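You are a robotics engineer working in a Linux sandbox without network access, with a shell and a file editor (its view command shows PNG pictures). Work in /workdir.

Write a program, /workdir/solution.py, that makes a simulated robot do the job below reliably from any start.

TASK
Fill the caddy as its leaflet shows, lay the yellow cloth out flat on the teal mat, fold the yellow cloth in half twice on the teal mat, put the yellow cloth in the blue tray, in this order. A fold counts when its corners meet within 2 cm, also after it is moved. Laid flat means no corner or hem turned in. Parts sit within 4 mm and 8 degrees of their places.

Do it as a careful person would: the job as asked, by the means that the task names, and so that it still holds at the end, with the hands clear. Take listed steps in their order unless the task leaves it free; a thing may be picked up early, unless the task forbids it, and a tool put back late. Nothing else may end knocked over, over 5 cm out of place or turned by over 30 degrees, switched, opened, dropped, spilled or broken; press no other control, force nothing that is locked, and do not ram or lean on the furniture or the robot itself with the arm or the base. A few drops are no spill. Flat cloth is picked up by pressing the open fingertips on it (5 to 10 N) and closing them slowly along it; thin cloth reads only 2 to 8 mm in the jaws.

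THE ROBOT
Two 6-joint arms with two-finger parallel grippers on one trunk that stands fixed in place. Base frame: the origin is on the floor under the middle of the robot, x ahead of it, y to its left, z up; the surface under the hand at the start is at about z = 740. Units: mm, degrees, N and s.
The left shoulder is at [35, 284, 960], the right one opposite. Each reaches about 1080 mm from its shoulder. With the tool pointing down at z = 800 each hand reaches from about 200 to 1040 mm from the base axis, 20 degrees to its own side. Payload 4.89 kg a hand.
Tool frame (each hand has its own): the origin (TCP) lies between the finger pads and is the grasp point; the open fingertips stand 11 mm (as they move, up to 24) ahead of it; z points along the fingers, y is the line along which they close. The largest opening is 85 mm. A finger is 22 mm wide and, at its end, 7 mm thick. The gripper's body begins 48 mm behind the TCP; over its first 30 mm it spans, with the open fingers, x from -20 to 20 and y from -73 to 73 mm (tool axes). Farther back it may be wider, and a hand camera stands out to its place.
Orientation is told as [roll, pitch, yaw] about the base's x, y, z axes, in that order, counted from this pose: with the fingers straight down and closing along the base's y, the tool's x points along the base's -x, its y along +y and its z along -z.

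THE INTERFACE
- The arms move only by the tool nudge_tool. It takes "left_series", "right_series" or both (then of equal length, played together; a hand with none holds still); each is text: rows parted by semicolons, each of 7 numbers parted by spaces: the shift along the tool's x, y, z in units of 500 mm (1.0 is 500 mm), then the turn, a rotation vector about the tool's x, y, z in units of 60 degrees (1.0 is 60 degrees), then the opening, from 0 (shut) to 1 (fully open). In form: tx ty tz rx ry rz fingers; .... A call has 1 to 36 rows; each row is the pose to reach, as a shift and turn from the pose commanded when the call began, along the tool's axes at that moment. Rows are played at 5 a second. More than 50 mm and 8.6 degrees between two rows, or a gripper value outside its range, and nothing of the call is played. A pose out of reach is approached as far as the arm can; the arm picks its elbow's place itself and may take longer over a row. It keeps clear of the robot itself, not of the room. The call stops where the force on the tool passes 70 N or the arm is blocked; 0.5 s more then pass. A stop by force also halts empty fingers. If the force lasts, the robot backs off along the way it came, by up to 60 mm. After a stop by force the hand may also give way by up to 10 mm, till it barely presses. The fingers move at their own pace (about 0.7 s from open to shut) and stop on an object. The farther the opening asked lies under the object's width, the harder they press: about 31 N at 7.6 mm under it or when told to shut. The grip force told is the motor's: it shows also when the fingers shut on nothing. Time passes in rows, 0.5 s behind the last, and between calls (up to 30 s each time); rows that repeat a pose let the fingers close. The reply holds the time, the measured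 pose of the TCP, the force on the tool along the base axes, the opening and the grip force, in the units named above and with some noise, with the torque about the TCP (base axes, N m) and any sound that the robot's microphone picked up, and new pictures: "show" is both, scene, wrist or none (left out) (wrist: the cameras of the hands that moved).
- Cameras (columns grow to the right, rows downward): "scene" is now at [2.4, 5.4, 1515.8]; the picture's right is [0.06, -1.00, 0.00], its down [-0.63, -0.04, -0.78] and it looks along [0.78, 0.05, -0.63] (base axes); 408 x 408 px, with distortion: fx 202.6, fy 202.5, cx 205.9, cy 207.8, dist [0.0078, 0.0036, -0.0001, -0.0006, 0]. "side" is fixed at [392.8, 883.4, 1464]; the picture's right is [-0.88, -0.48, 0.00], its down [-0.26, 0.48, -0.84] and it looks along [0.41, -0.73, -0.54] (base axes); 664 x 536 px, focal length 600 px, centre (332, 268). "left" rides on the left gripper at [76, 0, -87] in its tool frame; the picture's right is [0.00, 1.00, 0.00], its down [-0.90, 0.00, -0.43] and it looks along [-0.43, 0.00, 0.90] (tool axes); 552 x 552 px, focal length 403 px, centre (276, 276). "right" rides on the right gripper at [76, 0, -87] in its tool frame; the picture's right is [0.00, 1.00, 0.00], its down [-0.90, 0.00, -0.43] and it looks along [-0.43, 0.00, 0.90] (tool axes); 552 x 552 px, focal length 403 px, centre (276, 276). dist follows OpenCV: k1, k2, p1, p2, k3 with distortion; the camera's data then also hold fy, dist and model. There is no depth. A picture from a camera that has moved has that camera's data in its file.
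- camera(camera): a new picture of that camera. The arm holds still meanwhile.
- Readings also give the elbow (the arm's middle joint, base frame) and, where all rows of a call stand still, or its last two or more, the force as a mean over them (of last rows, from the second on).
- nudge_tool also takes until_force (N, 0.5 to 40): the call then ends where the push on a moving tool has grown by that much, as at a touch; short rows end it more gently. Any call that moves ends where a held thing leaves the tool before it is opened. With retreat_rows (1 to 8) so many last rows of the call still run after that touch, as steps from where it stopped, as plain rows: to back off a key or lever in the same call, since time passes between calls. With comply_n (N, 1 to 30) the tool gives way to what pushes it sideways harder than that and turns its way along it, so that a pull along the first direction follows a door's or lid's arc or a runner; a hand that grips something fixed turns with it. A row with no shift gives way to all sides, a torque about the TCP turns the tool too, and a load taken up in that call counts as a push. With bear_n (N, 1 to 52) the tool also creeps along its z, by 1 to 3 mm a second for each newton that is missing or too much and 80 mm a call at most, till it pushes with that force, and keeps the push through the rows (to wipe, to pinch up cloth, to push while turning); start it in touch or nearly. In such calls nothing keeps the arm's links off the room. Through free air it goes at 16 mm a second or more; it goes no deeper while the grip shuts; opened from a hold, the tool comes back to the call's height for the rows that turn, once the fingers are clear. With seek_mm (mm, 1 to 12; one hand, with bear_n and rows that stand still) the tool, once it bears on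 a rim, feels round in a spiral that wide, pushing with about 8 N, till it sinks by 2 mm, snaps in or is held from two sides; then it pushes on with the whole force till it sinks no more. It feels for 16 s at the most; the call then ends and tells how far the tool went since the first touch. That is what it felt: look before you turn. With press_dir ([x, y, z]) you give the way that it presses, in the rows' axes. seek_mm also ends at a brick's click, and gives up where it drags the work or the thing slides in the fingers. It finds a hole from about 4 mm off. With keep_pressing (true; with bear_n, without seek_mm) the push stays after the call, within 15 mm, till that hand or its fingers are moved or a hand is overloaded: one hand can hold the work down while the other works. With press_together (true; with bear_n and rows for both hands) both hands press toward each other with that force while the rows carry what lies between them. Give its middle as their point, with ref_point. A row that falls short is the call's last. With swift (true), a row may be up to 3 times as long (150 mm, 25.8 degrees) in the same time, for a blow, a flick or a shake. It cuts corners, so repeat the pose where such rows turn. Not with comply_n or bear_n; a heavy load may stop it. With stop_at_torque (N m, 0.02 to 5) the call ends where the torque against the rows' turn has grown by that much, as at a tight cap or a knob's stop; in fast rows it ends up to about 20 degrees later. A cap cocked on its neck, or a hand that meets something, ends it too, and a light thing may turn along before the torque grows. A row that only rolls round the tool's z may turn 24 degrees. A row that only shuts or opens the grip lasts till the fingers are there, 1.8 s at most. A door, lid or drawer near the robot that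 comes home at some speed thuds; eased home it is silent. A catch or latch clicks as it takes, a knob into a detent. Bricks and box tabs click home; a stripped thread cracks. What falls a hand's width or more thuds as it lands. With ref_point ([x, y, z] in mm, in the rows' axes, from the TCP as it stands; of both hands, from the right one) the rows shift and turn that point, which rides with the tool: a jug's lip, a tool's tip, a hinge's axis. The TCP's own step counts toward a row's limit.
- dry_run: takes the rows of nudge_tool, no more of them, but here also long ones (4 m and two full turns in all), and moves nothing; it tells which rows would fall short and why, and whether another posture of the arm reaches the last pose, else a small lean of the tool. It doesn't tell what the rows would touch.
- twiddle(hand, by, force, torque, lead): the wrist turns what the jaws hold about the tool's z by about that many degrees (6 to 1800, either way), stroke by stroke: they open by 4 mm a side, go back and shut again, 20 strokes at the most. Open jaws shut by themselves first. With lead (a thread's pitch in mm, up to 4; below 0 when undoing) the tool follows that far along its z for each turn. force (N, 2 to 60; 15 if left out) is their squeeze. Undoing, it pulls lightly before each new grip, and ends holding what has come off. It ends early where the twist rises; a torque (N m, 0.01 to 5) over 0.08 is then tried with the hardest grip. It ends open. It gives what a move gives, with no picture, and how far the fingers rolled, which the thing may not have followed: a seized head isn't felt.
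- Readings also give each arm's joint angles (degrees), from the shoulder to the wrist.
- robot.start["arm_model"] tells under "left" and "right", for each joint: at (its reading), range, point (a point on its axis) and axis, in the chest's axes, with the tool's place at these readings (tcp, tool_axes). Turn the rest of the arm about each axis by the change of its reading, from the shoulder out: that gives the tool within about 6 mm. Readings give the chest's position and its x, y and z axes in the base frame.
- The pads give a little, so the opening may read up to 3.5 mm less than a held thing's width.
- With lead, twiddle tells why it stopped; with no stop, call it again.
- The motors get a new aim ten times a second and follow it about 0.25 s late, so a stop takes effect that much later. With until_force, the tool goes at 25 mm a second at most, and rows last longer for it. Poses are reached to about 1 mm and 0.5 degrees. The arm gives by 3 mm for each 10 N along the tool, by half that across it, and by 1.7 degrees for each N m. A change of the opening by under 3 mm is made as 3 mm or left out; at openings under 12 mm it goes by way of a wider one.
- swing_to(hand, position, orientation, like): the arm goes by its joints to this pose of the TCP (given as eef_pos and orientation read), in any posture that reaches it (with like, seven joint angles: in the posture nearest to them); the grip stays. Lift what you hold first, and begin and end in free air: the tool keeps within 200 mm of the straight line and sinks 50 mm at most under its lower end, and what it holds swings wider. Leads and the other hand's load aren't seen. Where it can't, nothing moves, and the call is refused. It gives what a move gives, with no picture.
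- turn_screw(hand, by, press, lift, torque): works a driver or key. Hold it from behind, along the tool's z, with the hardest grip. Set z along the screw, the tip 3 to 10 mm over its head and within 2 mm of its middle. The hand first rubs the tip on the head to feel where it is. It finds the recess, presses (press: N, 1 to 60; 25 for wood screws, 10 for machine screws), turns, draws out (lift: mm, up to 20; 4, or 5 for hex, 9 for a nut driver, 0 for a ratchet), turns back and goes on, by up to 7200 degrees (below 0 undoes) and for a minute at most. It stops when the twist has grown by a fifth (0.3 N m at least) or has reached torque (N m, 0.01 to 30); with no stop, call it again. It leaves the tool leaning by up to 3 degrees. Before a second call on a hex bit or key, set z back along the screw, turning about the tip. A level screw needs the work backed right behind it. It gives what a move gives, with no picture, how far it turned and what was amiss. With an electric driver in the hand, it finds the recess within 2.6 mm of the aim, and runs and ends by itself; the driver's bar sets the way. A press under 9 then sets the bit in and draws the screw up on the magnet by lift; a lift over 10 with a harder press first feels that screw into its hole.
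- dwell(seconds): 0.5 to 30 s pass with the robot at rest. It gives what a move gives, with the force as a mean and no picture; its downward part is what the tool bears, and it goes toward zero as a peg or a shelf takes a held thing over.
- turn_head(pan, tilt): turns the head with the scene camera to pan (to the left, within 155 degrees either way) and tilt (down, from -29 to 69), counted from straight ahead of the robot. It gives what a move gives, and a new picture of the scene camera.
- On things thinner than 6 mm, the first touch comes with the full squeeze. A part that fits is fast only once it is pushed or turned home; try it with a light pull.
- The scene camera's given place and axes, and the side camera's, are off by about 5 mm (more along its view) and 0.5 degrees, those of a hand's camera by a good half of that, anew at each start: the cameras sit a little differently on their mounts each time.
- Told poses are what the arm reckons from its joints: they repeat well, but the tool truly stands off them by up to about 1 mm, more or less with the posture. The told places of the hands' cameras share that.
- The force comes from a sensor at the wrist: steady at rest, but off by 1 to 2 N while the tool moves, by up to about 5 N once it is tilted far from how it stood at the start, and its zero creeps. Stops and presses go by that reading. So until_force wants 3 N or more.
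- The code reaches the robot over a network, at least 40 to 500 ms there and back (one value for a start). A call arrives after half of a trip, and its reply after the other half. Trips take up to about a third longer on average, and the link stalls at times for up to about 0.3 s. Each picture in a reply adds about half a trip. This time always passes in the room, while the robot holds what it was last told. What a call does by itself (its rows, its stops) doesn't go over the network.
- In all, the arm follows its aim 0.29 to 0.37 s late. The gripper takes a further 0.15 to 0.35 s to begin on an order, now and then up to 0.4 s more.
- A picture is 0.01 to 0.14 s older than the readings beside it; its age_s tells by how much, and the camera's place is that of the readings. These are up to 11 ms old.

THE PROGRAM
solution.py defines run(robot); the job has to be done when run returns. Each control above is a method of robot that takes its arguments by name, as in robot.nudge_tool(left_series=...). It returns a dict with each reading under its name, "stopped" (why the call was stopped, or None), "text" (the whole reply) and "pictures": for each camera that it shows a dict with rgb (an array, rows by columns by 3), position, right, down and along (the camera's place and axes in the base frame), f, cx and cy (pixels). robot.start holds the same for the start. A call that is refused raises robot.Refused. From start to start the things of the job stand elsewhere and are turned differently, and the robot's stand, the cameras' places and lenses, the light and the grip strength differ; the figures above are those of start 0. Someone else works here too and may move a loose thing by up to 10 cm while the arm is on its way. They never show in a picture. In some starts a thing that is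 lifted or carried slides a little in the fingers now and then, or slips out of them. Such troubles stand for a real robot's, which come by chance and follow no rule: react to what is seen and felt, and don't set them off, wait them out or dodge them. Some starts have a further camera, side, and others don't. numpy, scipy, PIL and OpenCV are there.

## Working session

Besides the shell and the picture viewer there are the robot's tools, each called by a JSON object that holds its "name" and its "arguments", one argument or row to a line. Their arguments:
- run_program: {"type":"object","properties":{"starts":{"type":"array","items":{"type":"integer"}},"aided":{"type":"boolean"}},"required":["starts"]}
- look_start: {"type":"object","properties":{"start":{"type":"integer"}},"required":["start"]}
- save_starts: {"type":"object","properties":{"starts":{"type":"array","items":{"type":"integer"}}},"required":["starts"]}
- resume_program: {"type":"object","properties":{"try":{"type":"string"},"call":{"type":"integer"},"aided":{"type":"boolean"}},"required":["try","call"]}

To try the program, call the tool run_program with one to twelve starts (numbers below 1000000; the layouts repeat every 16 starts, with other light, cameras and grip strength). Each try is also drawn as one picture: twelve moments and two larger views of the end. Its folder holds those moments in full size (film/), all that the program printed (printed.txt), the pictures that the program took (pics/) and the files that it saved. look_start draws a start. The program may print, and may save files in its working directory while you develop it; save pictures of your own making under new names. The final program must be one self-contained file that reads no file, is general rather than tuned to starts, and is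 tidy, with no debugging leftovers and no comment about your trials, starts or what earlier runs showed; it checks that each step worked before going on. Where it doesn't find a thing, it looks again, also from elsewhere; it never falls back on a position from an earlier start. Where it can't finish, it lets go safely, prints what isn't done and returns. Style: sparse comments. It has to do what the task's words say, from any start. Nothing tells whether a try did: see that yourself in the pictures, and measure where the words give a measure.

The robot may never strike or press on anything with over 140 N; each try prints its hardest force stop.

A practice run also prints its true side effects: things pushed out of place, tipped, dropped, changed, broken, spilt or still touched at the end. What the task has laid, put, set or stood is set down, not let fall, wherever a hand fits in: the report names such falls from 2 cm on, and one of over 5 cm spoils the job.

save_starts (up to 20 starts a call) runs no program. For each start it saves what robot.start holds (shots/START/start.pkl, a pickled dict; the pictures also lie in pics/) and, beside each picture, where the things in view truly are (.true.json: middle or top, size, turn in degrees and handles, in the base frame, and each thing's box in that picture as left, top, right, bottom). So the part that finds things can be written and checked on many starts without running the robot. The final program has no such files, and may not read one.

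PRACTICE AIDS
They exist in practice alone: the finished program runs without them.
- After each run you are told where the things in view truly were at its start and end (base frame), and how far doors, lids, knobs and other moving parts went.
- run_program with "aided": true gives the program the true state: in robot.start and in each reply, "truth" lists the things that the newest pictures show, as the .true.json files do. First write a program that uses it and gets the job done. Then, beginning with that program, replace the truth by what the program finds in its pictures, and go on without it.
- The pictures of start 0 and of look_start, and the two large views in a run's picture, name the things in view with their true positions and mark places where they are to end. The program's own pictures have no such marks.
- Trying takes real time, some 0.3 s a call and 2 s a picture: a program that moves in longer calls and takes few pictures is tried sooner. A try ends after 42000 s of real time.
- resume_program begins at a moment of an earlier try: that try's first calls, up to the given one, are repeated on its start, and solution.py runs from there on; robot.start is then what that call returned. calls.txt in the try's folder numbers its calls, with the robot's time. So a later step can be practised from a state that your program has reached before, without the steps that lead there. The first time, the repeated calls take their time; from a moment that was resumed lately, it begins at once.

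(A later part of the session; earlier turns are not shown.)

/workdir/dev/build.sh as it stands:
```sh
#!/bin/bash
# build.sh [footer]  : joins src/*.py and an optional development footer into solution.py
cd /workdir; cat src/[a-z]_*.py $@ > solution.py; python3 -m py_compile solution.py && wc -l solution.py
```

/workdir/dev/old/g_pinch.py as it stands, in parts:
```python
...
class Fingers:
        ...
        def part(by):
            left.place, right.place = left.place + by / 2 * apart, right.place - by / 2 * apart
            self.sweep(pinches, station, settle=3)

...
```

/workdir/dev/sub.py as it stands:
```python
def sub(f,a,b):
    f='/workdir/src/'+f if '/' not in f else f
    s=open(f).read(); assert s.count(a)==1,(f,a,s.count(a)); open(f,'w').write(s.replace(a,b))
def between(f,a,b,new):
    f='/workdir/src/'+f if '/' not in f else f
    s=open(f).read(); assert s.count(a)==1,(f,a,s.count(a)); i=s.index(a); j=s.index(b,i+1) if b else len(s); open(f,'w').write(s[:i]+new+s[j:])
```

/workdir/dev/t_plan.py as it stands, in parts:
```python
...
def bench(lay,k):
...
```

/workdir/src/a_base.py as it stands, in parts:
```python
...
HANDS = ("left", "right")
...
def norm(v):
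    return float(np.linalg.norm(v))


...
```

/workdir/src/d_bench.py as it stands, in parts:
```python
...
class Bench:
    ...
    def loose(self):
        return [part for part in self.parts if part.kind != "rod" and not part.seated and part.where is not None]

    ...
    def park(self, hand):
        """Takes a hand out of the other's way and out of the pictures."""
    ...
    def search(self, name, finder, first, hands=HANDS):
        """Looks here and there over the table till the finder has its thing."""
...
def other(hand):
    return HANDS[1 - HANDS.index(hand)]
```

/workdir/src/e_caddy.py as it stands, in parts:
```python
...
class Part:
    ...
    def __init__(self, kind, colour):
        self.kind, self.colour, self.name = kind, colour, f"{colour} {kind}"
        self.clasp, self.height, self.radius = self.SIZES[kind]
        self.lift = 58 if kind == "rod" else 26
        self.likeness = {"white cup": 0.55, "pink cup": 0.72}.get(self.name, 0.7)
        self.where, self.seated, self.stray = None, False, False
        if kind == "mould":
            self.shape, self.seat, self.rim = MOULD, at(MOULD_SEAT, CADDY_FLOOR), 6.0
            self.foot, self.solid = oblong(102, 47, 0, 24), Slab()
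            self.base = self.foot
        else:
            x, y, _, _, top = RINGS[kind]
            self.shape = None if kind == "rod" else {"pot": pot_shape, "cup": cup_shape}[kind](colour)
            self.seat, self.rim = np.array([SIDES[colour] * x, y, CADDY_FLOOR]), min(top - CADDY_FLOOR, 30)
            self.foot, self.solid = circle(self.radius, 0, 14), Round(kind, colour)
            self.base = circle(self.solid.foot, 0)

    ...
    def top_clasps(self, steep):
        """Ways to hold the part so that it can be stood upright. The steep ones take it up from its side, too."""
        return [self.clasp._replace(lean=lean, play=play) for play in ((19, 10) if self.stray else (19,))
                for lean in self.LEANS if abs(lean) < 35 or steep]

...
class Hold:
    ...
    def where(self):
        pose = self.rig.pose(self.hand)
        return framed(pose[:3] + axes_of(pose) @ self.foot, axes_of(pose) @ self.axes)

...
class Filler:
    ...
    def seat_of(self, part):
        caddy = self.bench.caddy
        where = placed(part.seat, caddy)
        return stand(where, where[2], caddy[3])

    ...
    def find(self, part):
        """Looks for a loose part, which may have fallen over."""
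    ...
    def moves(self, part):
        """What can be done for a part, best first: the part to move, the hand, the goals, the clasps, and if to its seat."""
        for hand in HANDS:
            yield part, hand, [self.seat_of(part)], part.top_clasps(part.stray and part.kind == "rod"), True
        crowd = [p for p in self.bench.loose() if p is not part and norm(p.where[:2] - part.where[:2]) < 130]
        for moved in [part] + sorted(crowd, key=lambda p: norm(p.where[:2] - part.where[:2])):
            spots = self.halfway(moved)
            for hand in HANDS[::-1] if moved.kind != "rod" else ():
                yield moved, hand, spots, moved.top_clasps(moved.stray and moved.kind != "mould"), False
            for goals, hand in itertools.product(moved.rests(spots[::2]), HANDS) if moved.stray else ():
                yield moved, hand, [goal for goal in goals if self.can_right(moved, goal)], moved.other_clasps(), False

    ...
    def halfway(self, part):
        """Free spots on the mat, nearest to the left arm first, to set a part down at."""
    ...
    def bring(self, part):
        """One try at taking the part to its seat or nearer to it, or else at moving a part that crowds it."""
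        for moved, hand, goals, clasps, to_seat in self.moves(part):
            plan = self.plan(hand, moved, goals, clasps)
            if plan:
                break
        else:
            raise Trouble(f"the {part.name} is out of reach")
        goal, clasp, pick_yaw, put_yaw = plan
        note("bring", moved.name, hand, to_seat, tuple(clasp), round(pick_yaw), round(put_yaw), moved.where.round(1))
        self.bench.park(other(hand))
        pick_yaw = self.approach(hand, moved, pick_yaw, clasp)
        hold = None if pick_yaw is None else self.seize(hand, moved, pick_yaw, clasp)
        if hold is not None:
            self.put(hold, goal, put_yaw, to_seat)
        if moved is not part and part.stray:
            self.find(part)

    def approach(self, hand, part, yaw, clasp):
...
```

```bash
cd /workdir; cat src/a_base.py; cat src/d_bench.py; cat src/i_run.py
```

```text
"""Fills the pouring caddy, then spreads the yellow cloth, folds it twice and lays it in the tray."""
import contextlib
import copy
import functools
import itertools
from typing import NamedTuple

import cv2
import numpy as np
from scipy import ndimage
from scipy.optimize import least_squares
from scipy.spatial.transform import Rotation

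UP = np.array([0.0, 0.0, 1.0])
TOOL_DOWN = np.diag([-1.0, 1.0, -1.0])
HANDS = ("left", "right")


class Trouble(Exception):
    """A step that cannot be finished."""


class Setback(Exception):
    """A step on the cloth that went wrong and can be begun again."""


# ---------------------------------------------------------------- geometry

def norm(v):
    return float(np.linalg.norm(v))


def unit(v):
    return np.asarray(v, float) / max(norm(v), 1e-9)


def wrap(angle, period=360.0):
    return (angle + period / 2) % period - period / 2


def heading(v):
    return float(np.degrees(np.arctan2(v[1], v[0])))


def toward(angle):
    return np.array([np.cos(np.radians(angle)), np.sin(np.radians(angle))])


def left_of(v):
    return np.array([-v[1], v[0]])


def at(xy, z):
    return np.array([xy[0], xy[1], z], float)


def turn(axis, angle):
    return Rotation.from_rotvec(unit(axis) * np.radians(angle)).as_matrix()


def spin(angle):
    c, s = toward(angle)
    return np.array([[c, -s, 0.0], [s, c, 0.0], [0.0, 0.0, 1.0]])


def pose_of(position, yaw=0.0, lean=0.0, bank=0.0):
    """A tool pose. A positive lean points the fingers along yaw, away from the hand's camera."""
    return np.array([*position, yaw, lean, bank], float)


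def axes_of(pose):
    return Rotation.from_euler("xyz", [pose[5], -pose[4], pose[3]], degrees=True).as_matrix() @ TOOL_DOWN


def pose_with(position, axes):
    ahead, aside, up = (axes @ TOOL_DOWN).T
    return pose_of(position, heading(ahead), heading([norm(ahead[:2]), ahead[2]]), heading([up[2], aside[2]]))


def shifted(pose, shift):
    return np.r_[pose[:3] + np.asarray(shift, float), pose[3:]]


def backed(pose, by):
    return shifted(pose, -by * axes_of(pose)[:, 2])


def at_height(pose, z):
    return np.r_[pose[:2], z, pose[3:]]


def stand(xy, z, yaw=0.0):
    """Where a thing is: the middle of its foot, its yaw, and its tilt about the base's x and y."""
    return np.array([xy[0], xy[1], z, yaw, 0.0, 0.0], float)


def tilt_of(where):
    return Rotation.from_rotvec([where[4], where[5], 0.0], degrees=True).as_matrix()


def pointing(foot, axis):
    """Where a round thing is whose axis points this way. Its yaw is the way it leans."""
    tilt = heading([axis[2], norm(axis[:2])])
    return np.r_[foot, heading(axis), tilt * left_of(toward(heading(axis)))]


def frame_of(where):
    return tilt_of(where) @ spin(where[3])


def framed(foot, frame):
    where = pointing(foot, frame[:, 2])
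    return np.r_[foot, heading(frame[:, 0] @ tilt_of(where)), where[4:]]


def placed(points, where):
    return np.asarray(points, float) @ frame_of(where).T + where[:3]


def own_axes(points, where):
    return (np.asarray(points, float)[..., :2] - where[:2]) @ spin(where[3])[:2, :2]


def circle(radius, z, n=36, centre=(0.0, 0.0)):
    a = np.arange(n) * 2 * np.pi / n
    return np.c_[centre[0] + radius * np.cos(a), centre[1] + radius * np.sin(a), np.full(n, float(z))]


def oblong(length, width, z, n=48, power=4.0, centre=(0.0, 0.0)):
    a = (np.arange(n) + 0.5) * 2 * np.pi / n
    c, s = np.cos(a) * length ** 0.7, np.sin(a) * width ** 0.7
    k = (np.abs(2 * c / length) ** power + np.abs(2 * s / width) ** power) ** (-1 / power)
    return np.c_[centre[0] + c * k, centre[1] + s * k, np.full(n, float(z))]


def rectangle(length, width, z, n=1, margin=0.0):
    corners = np.array([[1, 1], [-1, 1], [-1, -1], [1, -1], [1, 1]]) * [length / 2, width / 2]
    shares = np.linspace(margin, 1 - margin, n, endpoint=margin > 0)[:, None]
    xy = np.vstack([a + shares * (b - a) for a, b in zip(corners, corners[1:])])
    return np.c_[xy, np.full(len(xy), float(z))]


def disc(inner, outer, z):
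    return np.vstack([circle(r, z, int(2 * r) + 4) for r in np.linspace(inner, outer, int((outer - inner) / 3) + 2)])


def sheet_of(length, width, z, n=14):
    x, y = np.meshgrid(np.linspace(-0.5, 0.5, n) * length, np.linspace(-0.5, 0.5, n) * width)
    return np.c_[x.ravel(), y.ravel(), np.full(n * n, float(z))]


# ---------------------------------------------------------------- the work bench

@functools.lru_cache(maxsize=None)
def hand_balls(gap):
    """Balls (x, y, z, radius) in tool axes that cover the hand and its camera."""
    points = np.vstack([(a + b) / 2 for block in gripper_blocks(gap)[:4]
                        for a, b in itertools.combinations_with_replacement(block, 2)])
    points = np.unique(np.rint(points), axis=0)
    return np.vstack([np.c_[points, np.zeros(len(points))], [0, 0, -95, 45], [0, 0, -160, 48],
                      [*(CAMERA + [5, 0, -15]), 32], [45, 0, -115, 22], [-50, 0, -125, 30]])


def eye_pose(target, distance, yaw, lean, above=6.0):
    """The tool pose whose camera sees the target at this distance, some degrees above the picture's middle."""
    axes = axes_of(pose_of((0, 0, 0), yaw, lean))
    along = axes @ turn([0, 1, 0], above - CAMERA_TILT) @ UP
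    return pose_of(target - distance * along - axes @ CAMERA, yaw, lean)


class Bench:
    """What is known of the table, and how to get about over it."""

    def __init__(self, robot):
        self.rig = Rig(robot)
        self.table = 740.0
        self.mat = self.caddy = self.block = self.tray = self.edge = None
        self.parts = [Part("mould", "purple")] + [Part(kind, colour) for kind in RINGS for colour in ("white", "pink")]
        self.holds = {}

    def on_mat(self, x, y, z=0.0):
        return placed([x, y, z], self.mat)

    def ground(self, xy):
        if self.caddy is not None and (np.abs(own_axes(xy, self.caddy)) < (115, 85)).all():
            return self.table + CADDY_FLOOR
        return self.table + MAT_HEIGHT * (np.abs(own_axes(xy, self.mat)).max() < MAT_SIDE / 2 + 12)

    def loose(self):
        return [part for part in self.parts if part.kind != "rod" and not part.seated and part.where is not None]

    def columns(self, skip=None):
        """What stands in the way, as upright cylinders (x, y, top, radius)."""
        found = [part.body() for part in self.parts if part.where is not None and part is not skip]
        if self.caddy is not None:
            pieces = np.array([(side * x, y, z, r) for x, y, _, r, z in RINGS.values() for side in (-1, 1)]
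                              + [(x, MOULD_SEAT[1], CADDY_FLOOR + 4, 29) for x in (-28, 0, 28)]
                              + [(*point, 36) for point in sheet_of(170, 110, CADDY_FLOOR - 3, 4)])
            found.append(np.c_[placed(pieces[:, :3], self.caddy), pieces[:, 3]])
        if self.block is not None:
            found.append(np.c_[placed(sheet_of(80, 30, 35, 6), self.block), np.full(36, 14)])
        if self.tray is not None:
            found.append(np.c_[placed(rectangle(212, 212, TRAY_RIM, 14), self.tray), np.full(56, 8)])
        return np.vstack(found + [[0, 0, 0, 0]])

    def clearance(self, poses, gap, skip=None, load=None):
        """The least room, at each pose, between the hand with its load and what stands on the table."""
        balls = hand_balls(round(gap))
        if load is not None:
            balls = np.vstack([balls, np.c_[load, np.zeros(len(load))]])
        columns, room = self.columns(skip), []
        for pose in poses:
            points = balls[:, :3] @ axes_of(pose).T + pose[:3]
            near = columns[(np.linalg.norm(columns[:, :2] - pose[:2], axis=1) < 260) | (columns[:, 3] == 0)]
            beside = np.linalg.norm(points[:, None, :2] - near[:, :2], axis=2) - near[:, 3]
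            free = np.maximum(beside, points[:, None, 2] - near[:, 2]).min(1)
            if self.mat is not None:
                # The leaflet leans back behind the mat.
                ahead, aside = (own_axes(points, self.mat) - (LEAFLET, -110)).T
                free = np.minimum(free, np.maximum(0.87 * (0.58 * (points[:, 2] - self.table) - ahead), -aside))
            free = np.minimum(free, np.where(balls[:, 3] > 0, points[:, 2] - self.table, np.inf))
            room.append((free - balls[:, 3]).min())
        return np.array(room)

    def route(self, hand, goal, gap, skip=None, load=None):
        """The lowest of a few simple ways to the goal that stays in reach and clear of things."""
        arm = self.rig.arms[hand]
        start, goal = self.rig.pose(hand), arm.unwound(goal)
        need = min(14.0, self.clearance([start, goal], gap, skip, load).min() - 2)
        spare = min(4.0, arm.solve(start)[0] - 1)
        across = at(unit(spin(90)[:2, :2] @ (goal - start)[:2]), 0)
        lowest = min(start[2], goal[2])
        # A loose part may have been moved into the way since it was seen, so a load passes above its height.
        for part in self.loose() if load is not None and norm((goal - start)[:2]) > 40 else ():
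            if part is not skip:
                lowest = max(lowest, part.body()[:, 2].max() - 3 - (load @ axes_of(goal)[2]).min())
        heights = np.arange(lowest, max(lowest + 200, self.table + 300), 20)
        detours = ((0, 0), (60, 0), (0, 70), (0, -70), (130, 0), (220, 0))
        for room, z, (inward, aside) in itertools.product((need, need - 10), heights, detours):
            ends = [at_height(p, max(p[2], z)) for p in (start, goal)]
            ends = [p if arm.reaches(p, spare=spare) else arm.within(p, 8) for p in ends]
            vias = [shifted(arm.drawn_in(ends[0] + share * (ends[1] - ends[0]), inward), aside * across)
                    for share in (0.25, 0.75) if inward or aside]
            path = [start, ends[0], *vias, ends[1], goal]
            path = [b for a, b in zip(path, path[1:]) if norm(b - a) > 1e-6] or [goal]
            steps = [p for a, b in zip([start] + path, path) for p in np.linspace(a, b, int(norm(b - a) / 12) + 2)]
            if arm.reaches(*steps, spare=spare) and all(self.clearance([p], gap, skip, load)[0] >= room for p in steps):
                return path
        raise Trouble(f"no free way for the {hand} hand")

    def travel(self, hand, goal, gap=None, **options):
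        """Takes a hand to the goal. One that holds a part keeps its grip."""
        hold = self.holds.get(hand)
        gap = self.rig.gaps[hand] if gap is None or hold else gap
        path = self.route(hand, goal, max(gap, self.rig.gap(hand)), hold and hold.part, hold and hold.load())
        return self.rig.go(hand, *path, gap=gap, **options)

    def park(self, hand):
        """Takes a hand out of the other's way and out of the pictures."""
        arm = self.rig.arms[hand]
        side = np.sign(arm.base[1])
        y = side * np.clip(side * self.mat[1] + 420, 380, 620)
        goal = pose_of((540, y, self.table + 280), arm.bearing((540, y)))
        if norm(self.rig.pose(hand)[:3] - goal[:3]) > 30:
            self.travel(hand, goal, WIDE)

    def look(self, hand, xy, distance=330.0, roll=0.0, lean=0.0):
        """A picture of a place on the table, from as nearly this side and distance as the arm allows."""
        arm = self.rig.arms[hand]
        target, yaw = at(xy, self.table + 15), arm.bearing(xy) + roll
        tilts = [lean + more * np.sign(np.cos(np.radians(roll))) for more in (0, 7, 14, 21)]
        poses = [eye_pose(target, distance, yaw, tilt) for tilt in tilts]
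        poses = [at_height(pose, max(pose[2], self.table + 150 + 90 * (hand in self.holds))) for pose in poses]
        pose = next((p for p in poses if arm.reaches(p, spare=15)), poses[-1])
        self.travel(hand, arm.within(pose, 15), WIDE, settle=2)
        return self.rig.view(hand)

    def spot(self, shape, view, xy, span, least, supported=0.55, allowed=None, z=None):
        """Where the picture shows this shape within span of xy, or None."""
        best = (0.0, None)
        for where, score in shape.candidates([view], at(xy, self.table if z is None else z), span, allowed):
            if score >= least:
                where = shape.fit([view], where, reaches=(12, 7, 4, 2))
                support, seen = shape.support(view, where)
                if support > supported and seen > 0.45 and score * support * seen > best[0]:
                    best = (score * support * seen, where)
        return best[1]

    def onlooker(self, xy, hands=HANDS):
        """The hand to look at this place with. The other one gets out of its way."""
        hand = max(hands, key=lambda h: 250 * (h == "left") - norm(xy - self.rig.arms[h].base[:2]))
        self.park(other(hand))
        return hand

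    def search(self, name, finder, first, hands=HANDS):
        """Looks here and there over the table till the finder has its thing."""
        places = [(x, y) for y in (0, 220, 420, -220, -420, 620) for x in (-90, 90)]
        places = [self.on_mat(x, y)[:2] for x, y in places]
        for k, xy in enumerate([first, first] + sorted(places, key=lambda p: norm(p - first))):
            found = finder(self.look(self.onlooker(xy, hands), xy, 340, roll=(0, 70, -40)[min(k, 2)]), xy)
            if found is not None:
                return found
        raise Trouble(f"the {name} is nowhere to be seen")

    def find_mat(self):
        rig = self.rig
        views = [rig.view(name, picture) for name, picture in rig.robot.start["pictures"].items() if name != "side"]
        for pan in (0, 30, -30, None):
            where, score = next(MAT.candidates(views, np.array([800.0, 0.0, self.table]), 600))
            if score > 0.5:
                self.mat = stand(where, self.table, wrap(where[3], 90))
                return
            if pan is not None:
                views = [rig.view("scene", rig.robot.turn_head(pan=pan, tilt=42)["pictures"]["scene"])]
        raise Trouble("the teal mat is nowhere to be seen")

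    def find_caddy(self, hands=HANDS):
        first = self.on_mat(50, 380)[:2] if self.caddy is None else self.caddy[:2]
        self.caddy = self.search("caddy", lambda view, xy: self.spot(CADDY, view, xy, 200, 0.5, 0.4), first, hands)

    def find_tray(self):
        first = self.on_mat(-90, -335)[:2] if self.tray is None else self.tray[:2]
        self.tray = self.search("blue tray", lambda view, xy: self.spot(TRAY, view, xy, 200, 0.6), first, ["right"])

    def find_edge(self, views):
        """How far the table's near edge lies from the mat's middle."""
        steps = -MAT_SIDE / 2 - np.arange(6.0, 200.0)
        grid = np.stack(np.meshgrid(steps, np.arange(-180.0, 180.0, 6.0), [0.0]), -1)[:, :, 0]
        found = []
        for view in views:
            pixels = view.project(placed(grid, self.mat))
            pale, seen = view.sample(view.colour("white"), pixels) > 0.5, view.sample(view.clear, pixels) > 0.9
            for row, shown in zip(pale, seen):
                k = np.argmin(row)
                from_above = own_axes(view.place, self.mat)[0] > steps[k] + 5
                if k > 5 and from_above and shown[:k + 8].all() and not row[k:k + 8].any():
                    found.append(steps[k] + 0.5)
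        return float(np.median(found)) if len(found) >= 10 else None

    def survey(self):
        """Finds the fixtures and measures how the hands' cameras sit."""
        rig = self.rig
        self.find_mat()
        for _ in range(3):
            self.find_caddy()
            views = [self.look("left", self.caddy[:2], *how)
                     for how in ((225, 0, 0), (250, -75, -10), (270, -150, -20), (260, 110, -15))]
            mount, caddy = CADDY.calibrate(views, self.caddy, 1.0)
            if min(CADDY.support(view, caddy)[0] for view in views) > 0.8:
                break
        else:
            raise Trouble("the pictures of the caddy do not agree")
        rig.mounts["left"], self.caddy, self.table = mount, caddy, caddy[2]
        self.park("left")
        self.mat[2] = self.table
        views = [self.look("right", self.on_mat(x, y)[:2], *how)
                 for x, y, *how in ((-20, -20, 400, 0, 0), (-110, -110, 230, -100, -15),
                                    (-20, -40, 380, 150, -20), (-100, -110, 240, 60, -15))]
        self.mat = MAT.fit(views[:1], self.mat, reaches=(30, 14, 7, 3))
        rig.mounts["right"], mat = MAT.calibrate(views, self.mat, 0.1)
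        self.mat = stand(mat, self.table, mat[3])
        self.edge = self.find_edge(views)
        if self.edge is None:
            first = self.on_mat(-MAT_SIDE / 2, 0)[:2]
            self.edge = self.search("table's edge", lambda view, _: self.find_edge([view]), first)
        self.find_tray()
        return views


def other(hand):
    return HANDS[1 - HANDS.index(hand)]



def run(robot):
    bench = Bench(robot)
    filler, cloth = Filler(bench), None
    try:
        filler.run(bench.survey())
        cloth = Cloth(bench)
        cloth.run()
    except Exception as trouble:
        missing = [f"the {part.name} is not in the caddy" for part in bench.parts if not part.seated]
        print(f"Stopped: {trouble}. Not done:", "; ".join(missing + list(Cloth.STEPS[cloth.done if cloth else 0:])))
        with contextlib.suppress(Trouble):
            filler.let_go()
            if cloth:
                cloth.set_down()
    for hand in HANDS if bench.mat is not None else ():
        with contextlib.suppress(Trouble):
            bench.park(hand)
```

```bash
cd /workdir; sed -n 266,322p src/e_caddy.py; ls runs/077_start2 runs/077_start2/film | head -40; grep -nE "^\[(23[0-9])" runs/077_start2/log.txt | cut -c1-330
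```

```text
    def spot_rods(self, view, xy, span):
        """Finds the block and which rod stands in which of its holes."""
        bench = self.bench
        block = bench.spot(BLOCK, view, xy, span, 0.7)
        if block is None:
            return None
        bench.block = block
        holes = [stand(placed([x, 0, 0], block), bench.table + 5) for x in (-28, 28)]
        waiting = [part for part in bench.parts if part.kind == "rod" and not part.seated]
        for part in waiting:
            shares = [view.shows("pink" if part.colour == "pink" else "pale", placed(np.outer(range(33, 52, 2), UP), hole))
                      for hole in holes]
            k = int(np.argmax([share for share, _ in shares]))
            part.where = holes[k] if shares[k][0] > 0.6 else None
        return block

    def find_block(self):
        bench = self.bench
        first = bench.on_mat(-150, 310)[:2] if bench.block is None else bench.block[:2]
        bench.search("rod block", lambda view, xy: self.spot_rods(view, xy, 200), first)

    def find(self, part):
        """Looks for a loose part, which may have fallen over."""
        bench, last, where = self.bench, part.where, None
        if part.kind == "rod":
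            self.find_block()
            where, part.where = part.where, last

        def finder(view, xy):
            standing = self.spot(part, [view], xy, 220) if last is None and part.kind != "rod" else None
            part.stray = standing is None
            return self.spot_stray(part, xy) if part.stray else standing

        part.stray = False
        first = part.body().mean(0) if last is not None else bench.block if part.kind == "rod" else bench.mat
        part.where = bench.search(part.name, finder, first[:2]) if where is None else where
        note("found", part.name, part.stray, part.where)

    def refresh(self, view, xy):
        """Takes note of loose parts that this picture shows somewhere else."""
        for part in self.bench.loose():
            if part.stray or norm(part.where[:2] - xy) > 220:
                continue
            where = part.shape.fit([view], part.where, reaches=(7, 4, 2))
            stays, seen = part.shape.support(view, where)
            if stays > 0.85 and seen > 0.45:
                part.where = part.way_round(view, where)
            else:
                where = self.spot(part, [view], part.where[:2], 115)
                if where is not None and (norm(where[:2] - part.where[:2]) < 12
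                                          or part.shape.support(view, where)[0] > max(0.7, stays + 0.1)):
                    part.where = where

    # -- planning

    def holds(self, hand, part, where, clasp):
        """The yaws about its axis from which this hand can hold the part there, with a cost for each."""
runs/077_start2:
calls.txt
film
film.png
log.txt
pics
printed.txt
solution.py
truth.jsonl

runs/077_start2/film:
00_0s.png
01_44s.png
02_92s.png
03_124s.png
04_183s.png
05_265s.png
06_371s.png
07_521s.png
08_716s.png
09_838s.png
10_981s.png
11_1119s.png
79:[232 526s 362r] stray purple mould 50 [861.8 184.5] 0.99 [862.1 184.6 751.1] [6 634 18386] | 
80:[232 526s 362r] mould [861.9 183.9 742.9 -175.9 0 0 ] 0.67 | 
81:[232 526s 362r] truth [862.0, 184.0, 750.0], 0, 4.0) off [0.2 0 0.9] tilt 0 4 | 
82:[232 526s 362r] found purple mould True [862.2 184 742.9 4.1 0 0 ] | 
83:[232 526s 362r] bring purple mould left True (46.0, 5.0, 11.5, 17.0, 0.0, 0, 0.0, 19) 4 292 [862.2 184 742.9 4.1 0 0 ] | 
84:[235 534s 366r] stopped stopped in row 6 (left hand): the force on the tool changed by as much as was asked; the commanded pose now lies on the row's line, as far along as the tool got | 
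```

```bash
cd /workdir; ls runs/077_start2/pics | sed -n 60,110p | tr '\n' ' '; echo; ls runs/077_start0/pics | sed -n 20,60p | tr '\n' ' '; cat dev/f_mould.py; cat dev/stack.py; sed -n 228,240p runs/077_start2/calls.txt | cut -c1-250
```

```text
104_left.png 117_left.json 117_left.png 119_left.json 119_left.png 121_left.json 121_left.png 125_left.json 125_left.png 127_left.json 127_left.png 129_left.json 129_left.png 132_left.json 132_left.png 141_left.json 141_left.png 148_left.json 148_left.png 150_left.json 150_left.png 152_left.json 152_left.png 156_left.json 156_left.png 158_left.json 158_left.png 160_left.json 160_left.png 162_left.json 162_left.png 175_left.json 175_left.png 177_left.json 177_left.png 179_left.json 179_left.png 182_left.json 182_left.png 185_left.json 185_left.png 187_left.json 187_left.png 189_left.json 189_left.png 200_left.json 200_left.png 202_left.json 202_left.png 205_left.json 205_left.png 
019_right.png 022_right.json 022_right.png 026_right.json 026_right.png 029_right.json 029_right.png 031_right.json 031_right.png 035_left.json 035_left.png 045_left.json 045_left.png 053_left.json 053_left.png 055_left.json 055_left.png 058_left.json 058_left.png 062_left.json 062_left.png 064_left.json 064_left.png 067_left.json 067_left.png 069_left.json 069_left.png 081_left.json 081_left.png 088_left.json 088_left.png 090_left.json 090_left.png 093_left.json 093_left.png 096_left.json 096_left.png 099_left.json 099_left.png 101_left.json 101_left.png _carry = Filler.carry; _rng = np.random.default_rng(); _todo = ["part", "part", "part", "caddy", "caddy"]
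def _tm():
    t = true("three-well mould"); return t and (t["centre"], t["tilt"], t["yaw"])
def _slip(self, hold, goal):
    bench, rig, part, hand = self.bench, self.rig, hold.part, hold.hand
    if _todo and part.kind == "mould" and (np.abs(own_axes(goal, bench.caddy)) < (130, 100)).all() and not hold.lost():
        what = _todo.pop(0); yaw = hold.where()[3]
        for _ in range(200):
            if what == "part":
                o = _rng.choice([p for p in bench.loose() if p is not part]); y = yaw + _rng.uniform(-40, 40)
                w = stand(o.where[:2] + (o.radius + _rng.uniform(2, 16)) * toward(y + _rng.choice([-90, 90]) + _rng.normal(0, 35)), o.where[2] + o.height + 22, y)
            else:
                w = stand(placed([_rng.uniform(-110, 110), _rng.uniform(-80, 80), 0], bench.caddy), bench.table + 66, yaw + _rng.uniform(-40, 40))
            if rig.arms[hand].reaches(hold.pose_for(w, 0), spare=15): break
        _carry(self, hold, hold.pose_for(w, 0)); rig.grip({hand: 60}, rows=1)
        note("DROPPED", what); return not hold.lost()
    return _carry(self, hold, goal)
Filler.carry = _slip
_at = Filler.mould_at
def _mould_at(self, pose, views):
    w = _at(self, pose, views); t = _tm()
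    note("truth", t, "off", t and placed(8 * UP, w) - t[0], "tilt", round(norm(w[4:])), round(wrap(w[3]))); return w
Filler.mould_at = _mould_at
def run(robot):
    try:
        bench = Bench(Spy(robot)); views = bench.survey(); f = Filler(bench)
        note(bench.rig.mounts, bench.mat, bench.caddy, bench.tray, bench.edge)
        bench.park("right")
        for part in bench.parts[:5]: part.where = f.spot(part, views, bench.mat[:2], 300)
        f.find_block()
        for part in bench.parts:
            if part.where is None: f.find(part)
        part = bench.parts[0]; part.stray = True
        part.where = framed(placed(16 * UP, part.where), frame_of(part.where) * (1, -1, -1))
        flip = Filler.mould_at
        def fake(self, pose, views):
            w = flip(self, pose, views)
            if norm(w[4:]) > 20: Filler.mould_at = flip; return w
            return framed(placed(16 * UP, w), frame_of(w) * (1, -1, -1))
        Filler.mould_at = fake
        for _ in range(24):
            if not part.seated: f.bring(part)
        bench.park("left"); note("DONE", part.seated)
    except Exception:
        note(_tb.format_exc()); print(_tb.format_exc()[-200:])
import glob,re,sys,pickle,os,numpy as np
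for d in sorted(glob.glob('/workdir/runs/0*')):
    n=d.split('/')[-1]
    if n[:3]<sys.argv[1] or not os.path.exists(d+'/log.txt'): continue
    L=open(d+'/log.txt').read().split('\n'); on=False; out=[]
    y=pickle.load(open(d+'/state.pkl','rb'))['mat'][1] if os.path.exists(d+'/state.pkl') else None
    for l in L:
        D=re.search(r' d=([\d,]+)',l); D=max(map(int,D[1].split(','))) if D else ''
        if 'FOLD2' in l: on=True; out.append(f'F{D}')
        if not on: continue
        if '@hem' in l: h=re.search(r'hem \[([^\]]*)\]',l)[1]; h='/'.join(str(round(float(x))) if 'n' not in x else x for x in h.split())
        if 'clamped' in l: out.append(h+':'+re.search(r'clamped \[([^\]]*)\]',l)[1].replace(' ',''))
        if 'TRAY' in l: out.append('T'+re.search(r'TRAY \[([^\]]*)\]',l)[1]+f' d{D}'); on=False
        if 'SETBACK' in l: out.append('SB'); on=False
    if out: print(n.replace('start',''),'open','?' if y is None else 'R' if y>0 else 'L',*out)
228 516.9 s camera
229 521.2 s nudge_tool
230 521.3 s camera
231 525.6 s nudge_tool
232 525.7 s camera
233 530.7 s nudge_tool
234 532.1 s nudge_tool
235 533.9 s nudge_tool
236 535.0 s nudge_tool
237 537.2 s nudge_tool
238 537.4 s camera
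239 538.8 s nudge_tool
240 538.9 s camera
```

```bash
cd /workdir; python3 - <<'E'
from PIL import Image
import glob
a=['runs/077_start2/pics/%d_left.png'%k for k in (228,230,232)]
b=sorted(glob.glob('runs/077_start0/pics/10[135]_left.png'))
ims=[Image.open(p).resize((440,440)) for p in a+b]
W=Image.new('RGB',(1320,880))
for k,i in enumerate(ims): W.paste(i,(k%3*440,k//3*440))
W.save('out/m.png')
E
grep -n "stopped\|bring" runs/077_start2/log.txt | sed -n 1,3p | cut -c1-200; head -c 1500 runs/077_start2/truth.jsonl | tail -c 300; grep -n "gripper_blocks" -A16 src/b_view.py | sed -n 1,30p
```

```text
2:[27 61s 45r] bring purple mould right False (44.22, 5.0, 9.0, 17.0, -30, 133, 0.0, 8) -161 0 [880.9 79.5 758.9 -161.4 0 -180 ] | 
12:[57 135s 96r] bring purple mould left False (44.22, 5.0, 9.0, 17.0, -30, 133, 0.0, 8) -180 0 [709.1 33 758.9 -179.7 0 -180 ] | 
15:[64 165s 117r] stopped stopped in row 35 (left hand): the held thing left the tool; the commanded pose is now the measured one | 
{"name": "pouring caddy", "centre": [872.0, 392.0, 762.0], "size": [230.0, 170.0, 44.0], "yaw": -68.0, "tilt": 0, "foot_top_z": [740.0, 784.0]}, {"name": "three-well mould", "centre": [881.0, 78.0, 750.0], "size": [102.0, 47.0, 16.0], "yaw": -19.0, "tilt": 0, "foot_top_z": [742.0, 758.0]}, {"name": 15:def gripper_blocks(gap):
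16-    """Corner points, in tool axes, of the convex pieces of the fingers and the body."""
17-    tip, face = tip_ahead(gap), gap / 2
18-    pad = [(11, face, tip), (11, face + 7, tip), (11, face, tip - 38), (11, face + 14, tip - 38)]
19-    link = [(14, face - 1, tip - 39), (14, face + 16, tip - 30), (19, face + 27, tip - 56),
20-            (19, 0.45 * face + 54, -80), (19, 5, -90)]
21-    body = [(20, -2, -50), (20, 30, -50), (34, -2, -84), (20, 36, -84)]
22-    return [np.array([(x * sx, y * sy, z) for x, y, z in piece for sx in (-1, 1)], float)
23-            for piece in (pad, link, body) for sy in (-1, 1)]
24-
25-
26-# ---------------------------------------------------------------- pictures
27-
28-HUES = {"teal": (178, 18, 0.35), "blue": (215, 16, 0.4), "purple": (296, 22, 0.4),
29-        "pink": (344, 18, 0.22), "wood": (31, 13, 0.38)}
30-
31-
--
57:            for block in gripper_blocks(gap):
58-                pixels = self.project((block - CAMERA) @ CAMERA_AXES @ self.told_axes.T + self.told_place)
59-                cv2.fillConvexPoly(self.clear, cv2.convexHull(pixels.astype(np.int32)), 0)
60-            self.clear = cv2.erode(self.clear, np.ones((25, 25) if mount is None else (9, 9)))
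61-
62-    def remount(self, mount):
63-        self.place = self.told_place + self.told_axes @ mount[3:]
64-        self.axes = self.told_axes @ Rotation.from_rotvec(mount[:3], degrees=True).as_matrix()
65-
66-    def project(self, points):
67-        local = (np.asarray(points, float) - self.place) @ self.axes
68-        return local[..., :2] / np.maximum(local[..., 2:], 1.0) * self.focal + self.centreTraceback (most recent call last):
  File "<stdin>", line 5, in <module>
    fp = builtins.open(filename, "rb")
FileNotFoundError: [Errno 2] No such file or directory: 'runs/077_start2/pics/228_left.png'
```

View /workdir/out/m.png

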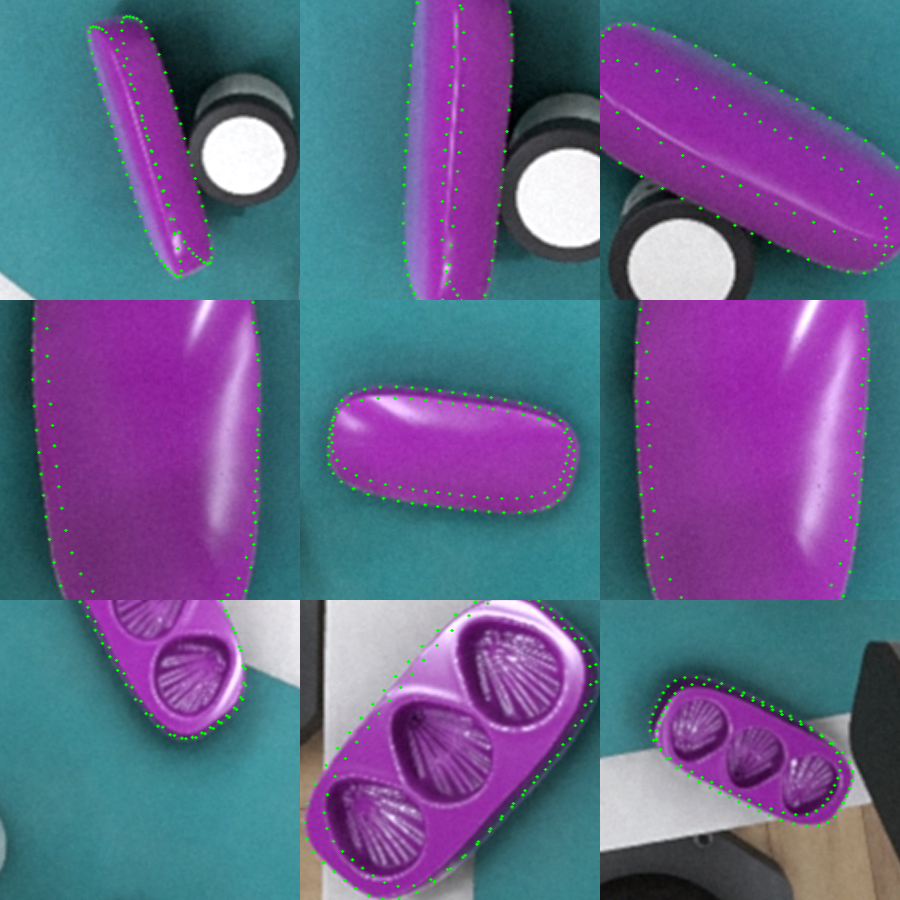

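```bash
cd /workdir; ls runs/077_start2/pics/*.png | tail -5;  ls runs/077_start0/pics/*.png | tail -3; python3 - <<'E'
from PIL import Image
import glob,re
def last(d,n): return sorted(glob.glob(d+'/pics/*_left.png'),key=lambda p:int(re.search(r'(\d+)_left',p)[1]))[-n:]
a=last('runs/077_start2',3); b=last('runs/077_start0',3)
ims=[Image.open(p).resize((440,440)) for p in a+b]
W=Image.new('RGB',(1320,880))
for k,i in enumerate(ims): W.paste(i,(k%3*440,k//3*440))
W.save('out/m77.png')
E
```

```text
runs/077_start2/pics/581_left.png
runs/077_start2/pics/584_left.png
runs/077_start2/pics/586_left.png
runs/077_start2/pics/588_left.png
runs/077_start2/pics/590_left.png
runs/077_start0/pics/619_left.png
runs/077_start0/pics/621_left.png
runs/077_start0/pics/623_left.png
```

View /workdir/out/m77.png

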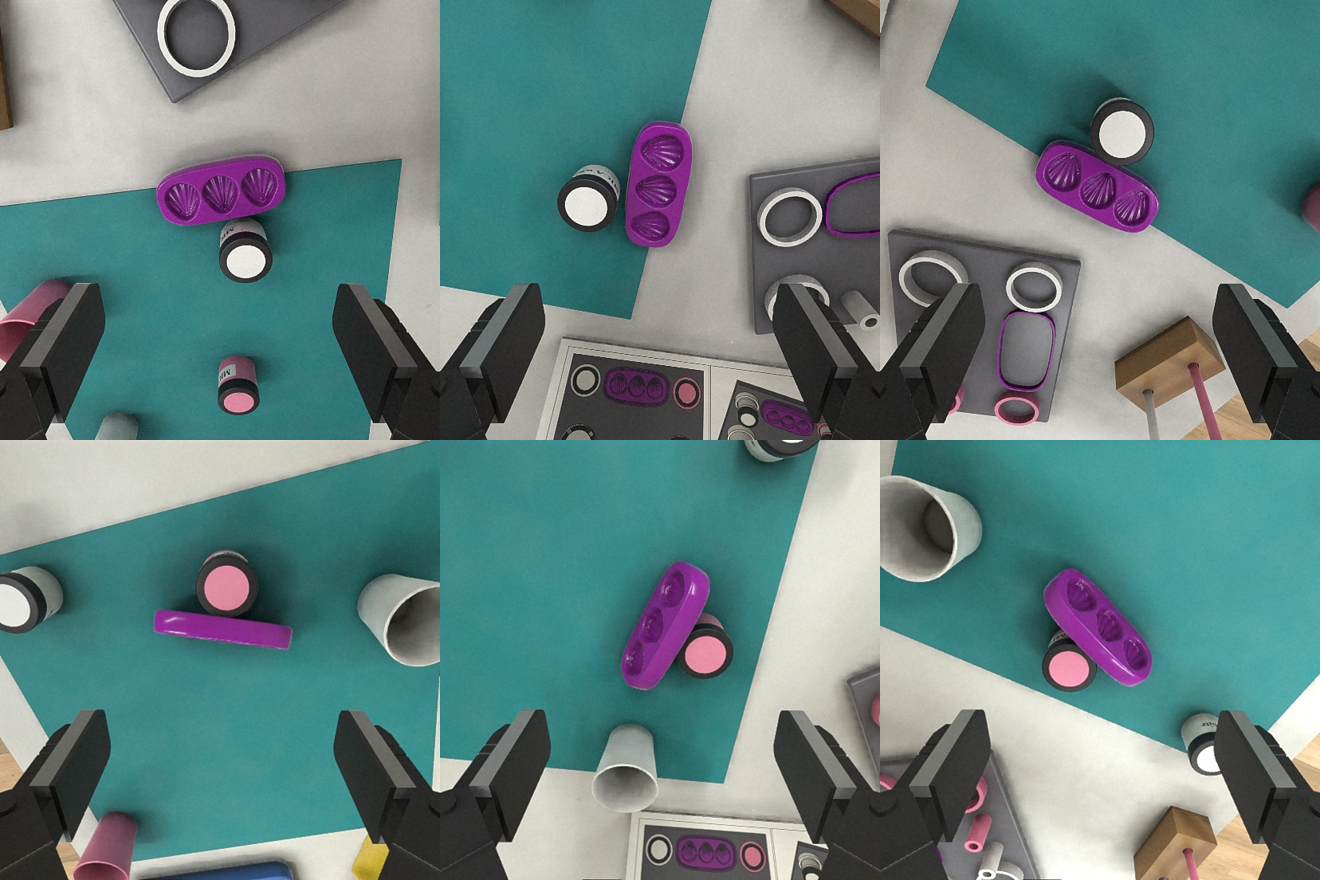

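```bash
cd /workdir/dev; cat sub.py; cat f_slip.py f_fill.py; cat t_plan2.py | head -60; grep -n "moves\|\.bring" *.py | cut -c1-150
```

```text
def sub(f,a,b):
    f='/workdir/src/'+f if '/' not in f else f
    s=open(f).read(); assert s.count(a)==1,(f,a,s.count(a)); open(f,'w').write(s.replace(a,b))
def between(f,a,b,new):
    f='/workdir/src/'+f if '/' not in f else f
    s=open(f).read(); assert s.count(a)==1,(f,a,s.count(a)); i=s.index(a); j=s.index(b,i+1) if b else len(s); open(f,'w').write(s[:i]+new+s[j:])
_carry = Filler.carry; _done = {}; _rng = np.random.default_rng(); DROPS = {"mould": 1, "pot": 1, "cup": 1, "rod": 1}
def _true_of(part):
    return next((t for t in _STATE["truth"] if (t["name"].startswith(part.colour) or part.kind == "mould") and part.kind in t["name"] and "block" not in t["name"]), None)
def _slip(self, hold, goal):
    bench, rig, part, hand = self.bench, self.rig, hold.part, hold.hand
    if _done.get(part.name, 0) < DROPS[part.kind] and (np.abs(own_axes(goal, bench.caddy)) < (130, 100)).all() and not hold.lost():
        _done[part.name] = _done.get(part.name, 0) + 1
        path = [rig.pose(hand)] + bench.route(hand, goal, rig.gap(hand), part, hold.load())
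        rows = [p for a, b in zip(path, path[1:]) for p in np.linspace(a, b, int(max(norm((b - a)[:3]) / 24, np.abs((b - a)[3:]).sum() / 7.5)) + 2)[1:]]
        n = len(rows); k0 = int(_rng.integers(max(n - 8, 0), n - 1) if _rng.random() < 0.55 and n > 2 else _rng.integers(0, n))
        rows = (rows + rows[-1:] * 3)[:k0 + 4]
        rig.play({hand: [(p, rig.gaps[hand] if k < k0 else hold.clasp.width + 8) for k, p in enumerate(rows)]})
        note("DROPPED", part.name, k0, n); return not hold.lost()
    return _carry(self, hold, goal)
Filler.carry = _slip
_stray = Filler.spot_stray
def _spot(self, part, xy):
    def locate(*a):
        r = type(part.solid).locate(part.solid, *a); t = _true_of(part)
        note("truth", t and (t["centre"], t["tilt"]), "off", t and round(norm(r[0][:3] - t["centre"]), 1), "tilt", round(np.degrees(np.arccos(np.clip(r[0][5],-1,1)))))
        return r
    part.solid.locate = locate
    return _stray(self, part, xy)
Filler.spot_stray = _spot
_search = Bench.search
def _few(self, name, finder, first, hands=HANDS):
    count = itertools.count()
    def limited(view, xy):
        if next(count) >= 4: raise Trouble("search cut short: " + name)
        return finder(view, xy)
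    return _search(self, name, limited, first, hands)
Bench.search = _few
_bring = Filler.bring; _tries = {}
def _goes_on(self, part):
    if part not in self.bench.parts: return
    try:
        _tries[part.name] = _tries.get(part.name, 0) + 1
        if _tries[part.name] > 10: raise Trouble("too many tries")
        _bring(self, part)
    except Trouble as e:
        t = _true_of(part); note("GIVEN UP", part.name, e, t and (t["centre"], t["tilt"], t["yaw"])); self.let_go()
        part.seated = True; part.body = (lambda b: lambda: b)(part.body())
Filler.bring = _goes_on
def run(robot):
    try:
        bench = Bench(Spy(robot))
        views = bench.survey()
        note(bench.rig.mounts, bench.mat, bench.caddy, bench.tray, bench.edge)
        Filler(bench).run(views)
        bench.park("left")
        note("DONE")
    except Exception:
        note(_tb.format_exc()); print(_tb.format_exc()[-300:])
from t_plan import *
rng=np.random.default_rng(int(sys.argv[1]) if sys.argv[1:] else 0)
for lay in range(16):
    print(lay,end=' ')
    for tilt,z in ((180,16),(90,23.5),(115,28),(50,18),(35,13.5),(145,27))[:int(sys.argv[1])]:
        f,b,p=bench(lay,0); w=p.where; yaw=w[3]; p.stray=True
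        p.where=np.r_[w[:2],w[2]+z,yaw,tilt*toward(yaw)]; t=time.time(); pl=None
        for moved,hand,goals,cl,to_seat in f.moves(p):
            pl=f.plan(hand,moved,goals,cl)
            if pl: break
        if pl and moved is p and pl[0][5]==180:
            for _ in range(3):
                p.where=pl[0]; print('>',end='')
                for moved,hand,goals,cl,to_seat in f.moves(p):
                    pl=f.plan(hand,moved,goals,cl)
                    if pl: break
                if not pl or pl[0][5]!=180: break
        print('| NONE' if not pl else '| crowd' if moved is not p else f"| {hand[0]}{'S' if to_seat else ''} g{pl[0][5]:.0f} a{pl[1].along:.0f} l{pl[1].lean:.0f} b{pl[1].bank:.0f}",f'{time.time()-t:.0f}s',end=' ',flush=True)
    print()
f_lay.py:1:_bring = Filler.bring; _done = set(); _rng = np.random.default_rng()
f_lay.py:24:Filler.bring = _set_up
f_mould.py:42:            if not part.seated: f.bring(part)
f_relay.py:1:_bring = Filler.bring; _done = set(); _rng = np.random.default_rng(); _forced = set()
f_relay.py:18:Filler.bring = _set_up
f_slip.py:33:_bring = Filler.bring; _tries = {}
f_slip.py:43:Filler.bring = _goes_on
t_plan.py:13:    for moved,hand,goals,cl,to_seat in f.moves(p):
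t_plan2.py:8:        for moved,hand,goals,cl,to_seat in f.moves(p):
t_plan2.py:14:                for moved,hand,goals,cl,to_seat in f.moves(p):
t_round.py:13:    for moved,hand,goals,grips,to_seat in f.moves(p):
```

```bash
cd /workdir/dev; python3 - <<'E'
from sub import *
sub('e_caddy.py','self.where, self.seated, self.stray = None, False, False','self.where, self.seated, self.stray, self.stuck = None, False, False, False')
between('e_caddy.py','''        for hand in HANDS:
            yield part, hand, [self.seat_of(part)]''','''            spots = self.halfway(moved)''','''        crowd = [p for p in self.bench.loose() if p is not part and norm(p.where[:2] - part.where[:2]) < 130]
        crowd.sort(key=lambda p: norm(p.where[:2] - part.where[:2]))
        for moved in crowd + [part] if part.stuck else [part] + crowd:
            for hand in HANDS if moved is part else ():
                yield part, hand, [self.seat_of(part)], part.top_clasps(part.stray and part.kind == "rod"), True
''')
sub('e_caddy.py','''        self.bench.park(other(hand))
        pick_yaw = self.approach''','''        was, fallen = part.where, part.stray
        self.bench.park(other(hand))
        pick_yaw = self.approach''')
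sub('e_caddy.py','''        if moved is not part and part.stray:
            self.find(part)
''','''        if fallen and moved is not part:
            self.find(part)
        part.stuck = fallen and moved is part and norm(part.where[:3] - was[:3]) < 8
''')
E
(python3 t_plan.py 2>&1 | tail -17 | cut -c1-160) ; python3 mock.py 0,6,11 2>&1 | tail -8 | cut -c1-200; cd ..; dev/build.sh dev/f_common.py dev/f_mould.py
```

```text
0 lS0 lS0 lS0 lS17 lS0 lS0 lS0 
1 lm-17 lS0 lS0 lS0 lS0 lS0 lS0 
2 lS0 lS0 lS9 lS0 lS0 lS0 lS0 
3 lS0 lS0 lS9 lS0 lS0 lS0 lS0 
4 lS0 lS0 lS0 lS0 lS0 lS0 lS0 
5 lS0 lS0 lS9 lS0 lS0 lS0 lS0 
6 lS9 lS0 lS0 lS0 lS9 lS-9 lS-9 
7 lS0 lS0 lS9 lS0 lS0 lS0 lS0 
8 lS0 lS0 lS9 lS0 lS0 lS0 lS0 
9 lS17 lS0 lS0 lS0 lS0 lS0 lS0 
10 lS0 lS0 lS0 lS0 lS17 lS-9 lS-9 
11 rm9 lS0 lS25 lS9 rS17 lS0 lS0 
12 lS0 lS0 lS9 lS0 lS0 lS0 lS0 
13 lS0 lS0 lS0 lS9 lS9 lS0 lS0 
14 lS0 lS0 lS0 lS0 lS0 lS0 lS0 
15 lS0 lS0 lS9 lS0 lS9 lS0 lS0 
slide [-48.   0.] 0; slide [-64.   0.] 0; slide [-60.   0.] 0; see 90 240; slide [-91.  -0.] 0; see 114 301; slide [-30.  12.] 90; see 139 369; slide [0. 0.] 180; slide [-92.   0.] 0; slide [-8. -0.] 
start 11 -200.0 ok 205 542 7
    hands y_flat:316/take_hem:240/slide_hem:185/slide_to:192/slide:130 28
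    hands flat:316/take_hem:222/hem_at_edge:198/watch_edge:85/watch:79 28
    hands fold:356/take_hem:222/hem_at_edge:198/watch_edge:85/watch:79 34
    roomleft fold_again:400/fold:380/sweep:175 6
    roomright put_away:414/lay_in_tray:431/sweep:175 8
    roomright put_away:414/lay_in_tray:432/slip_out:204 6
2445 solution.py
```

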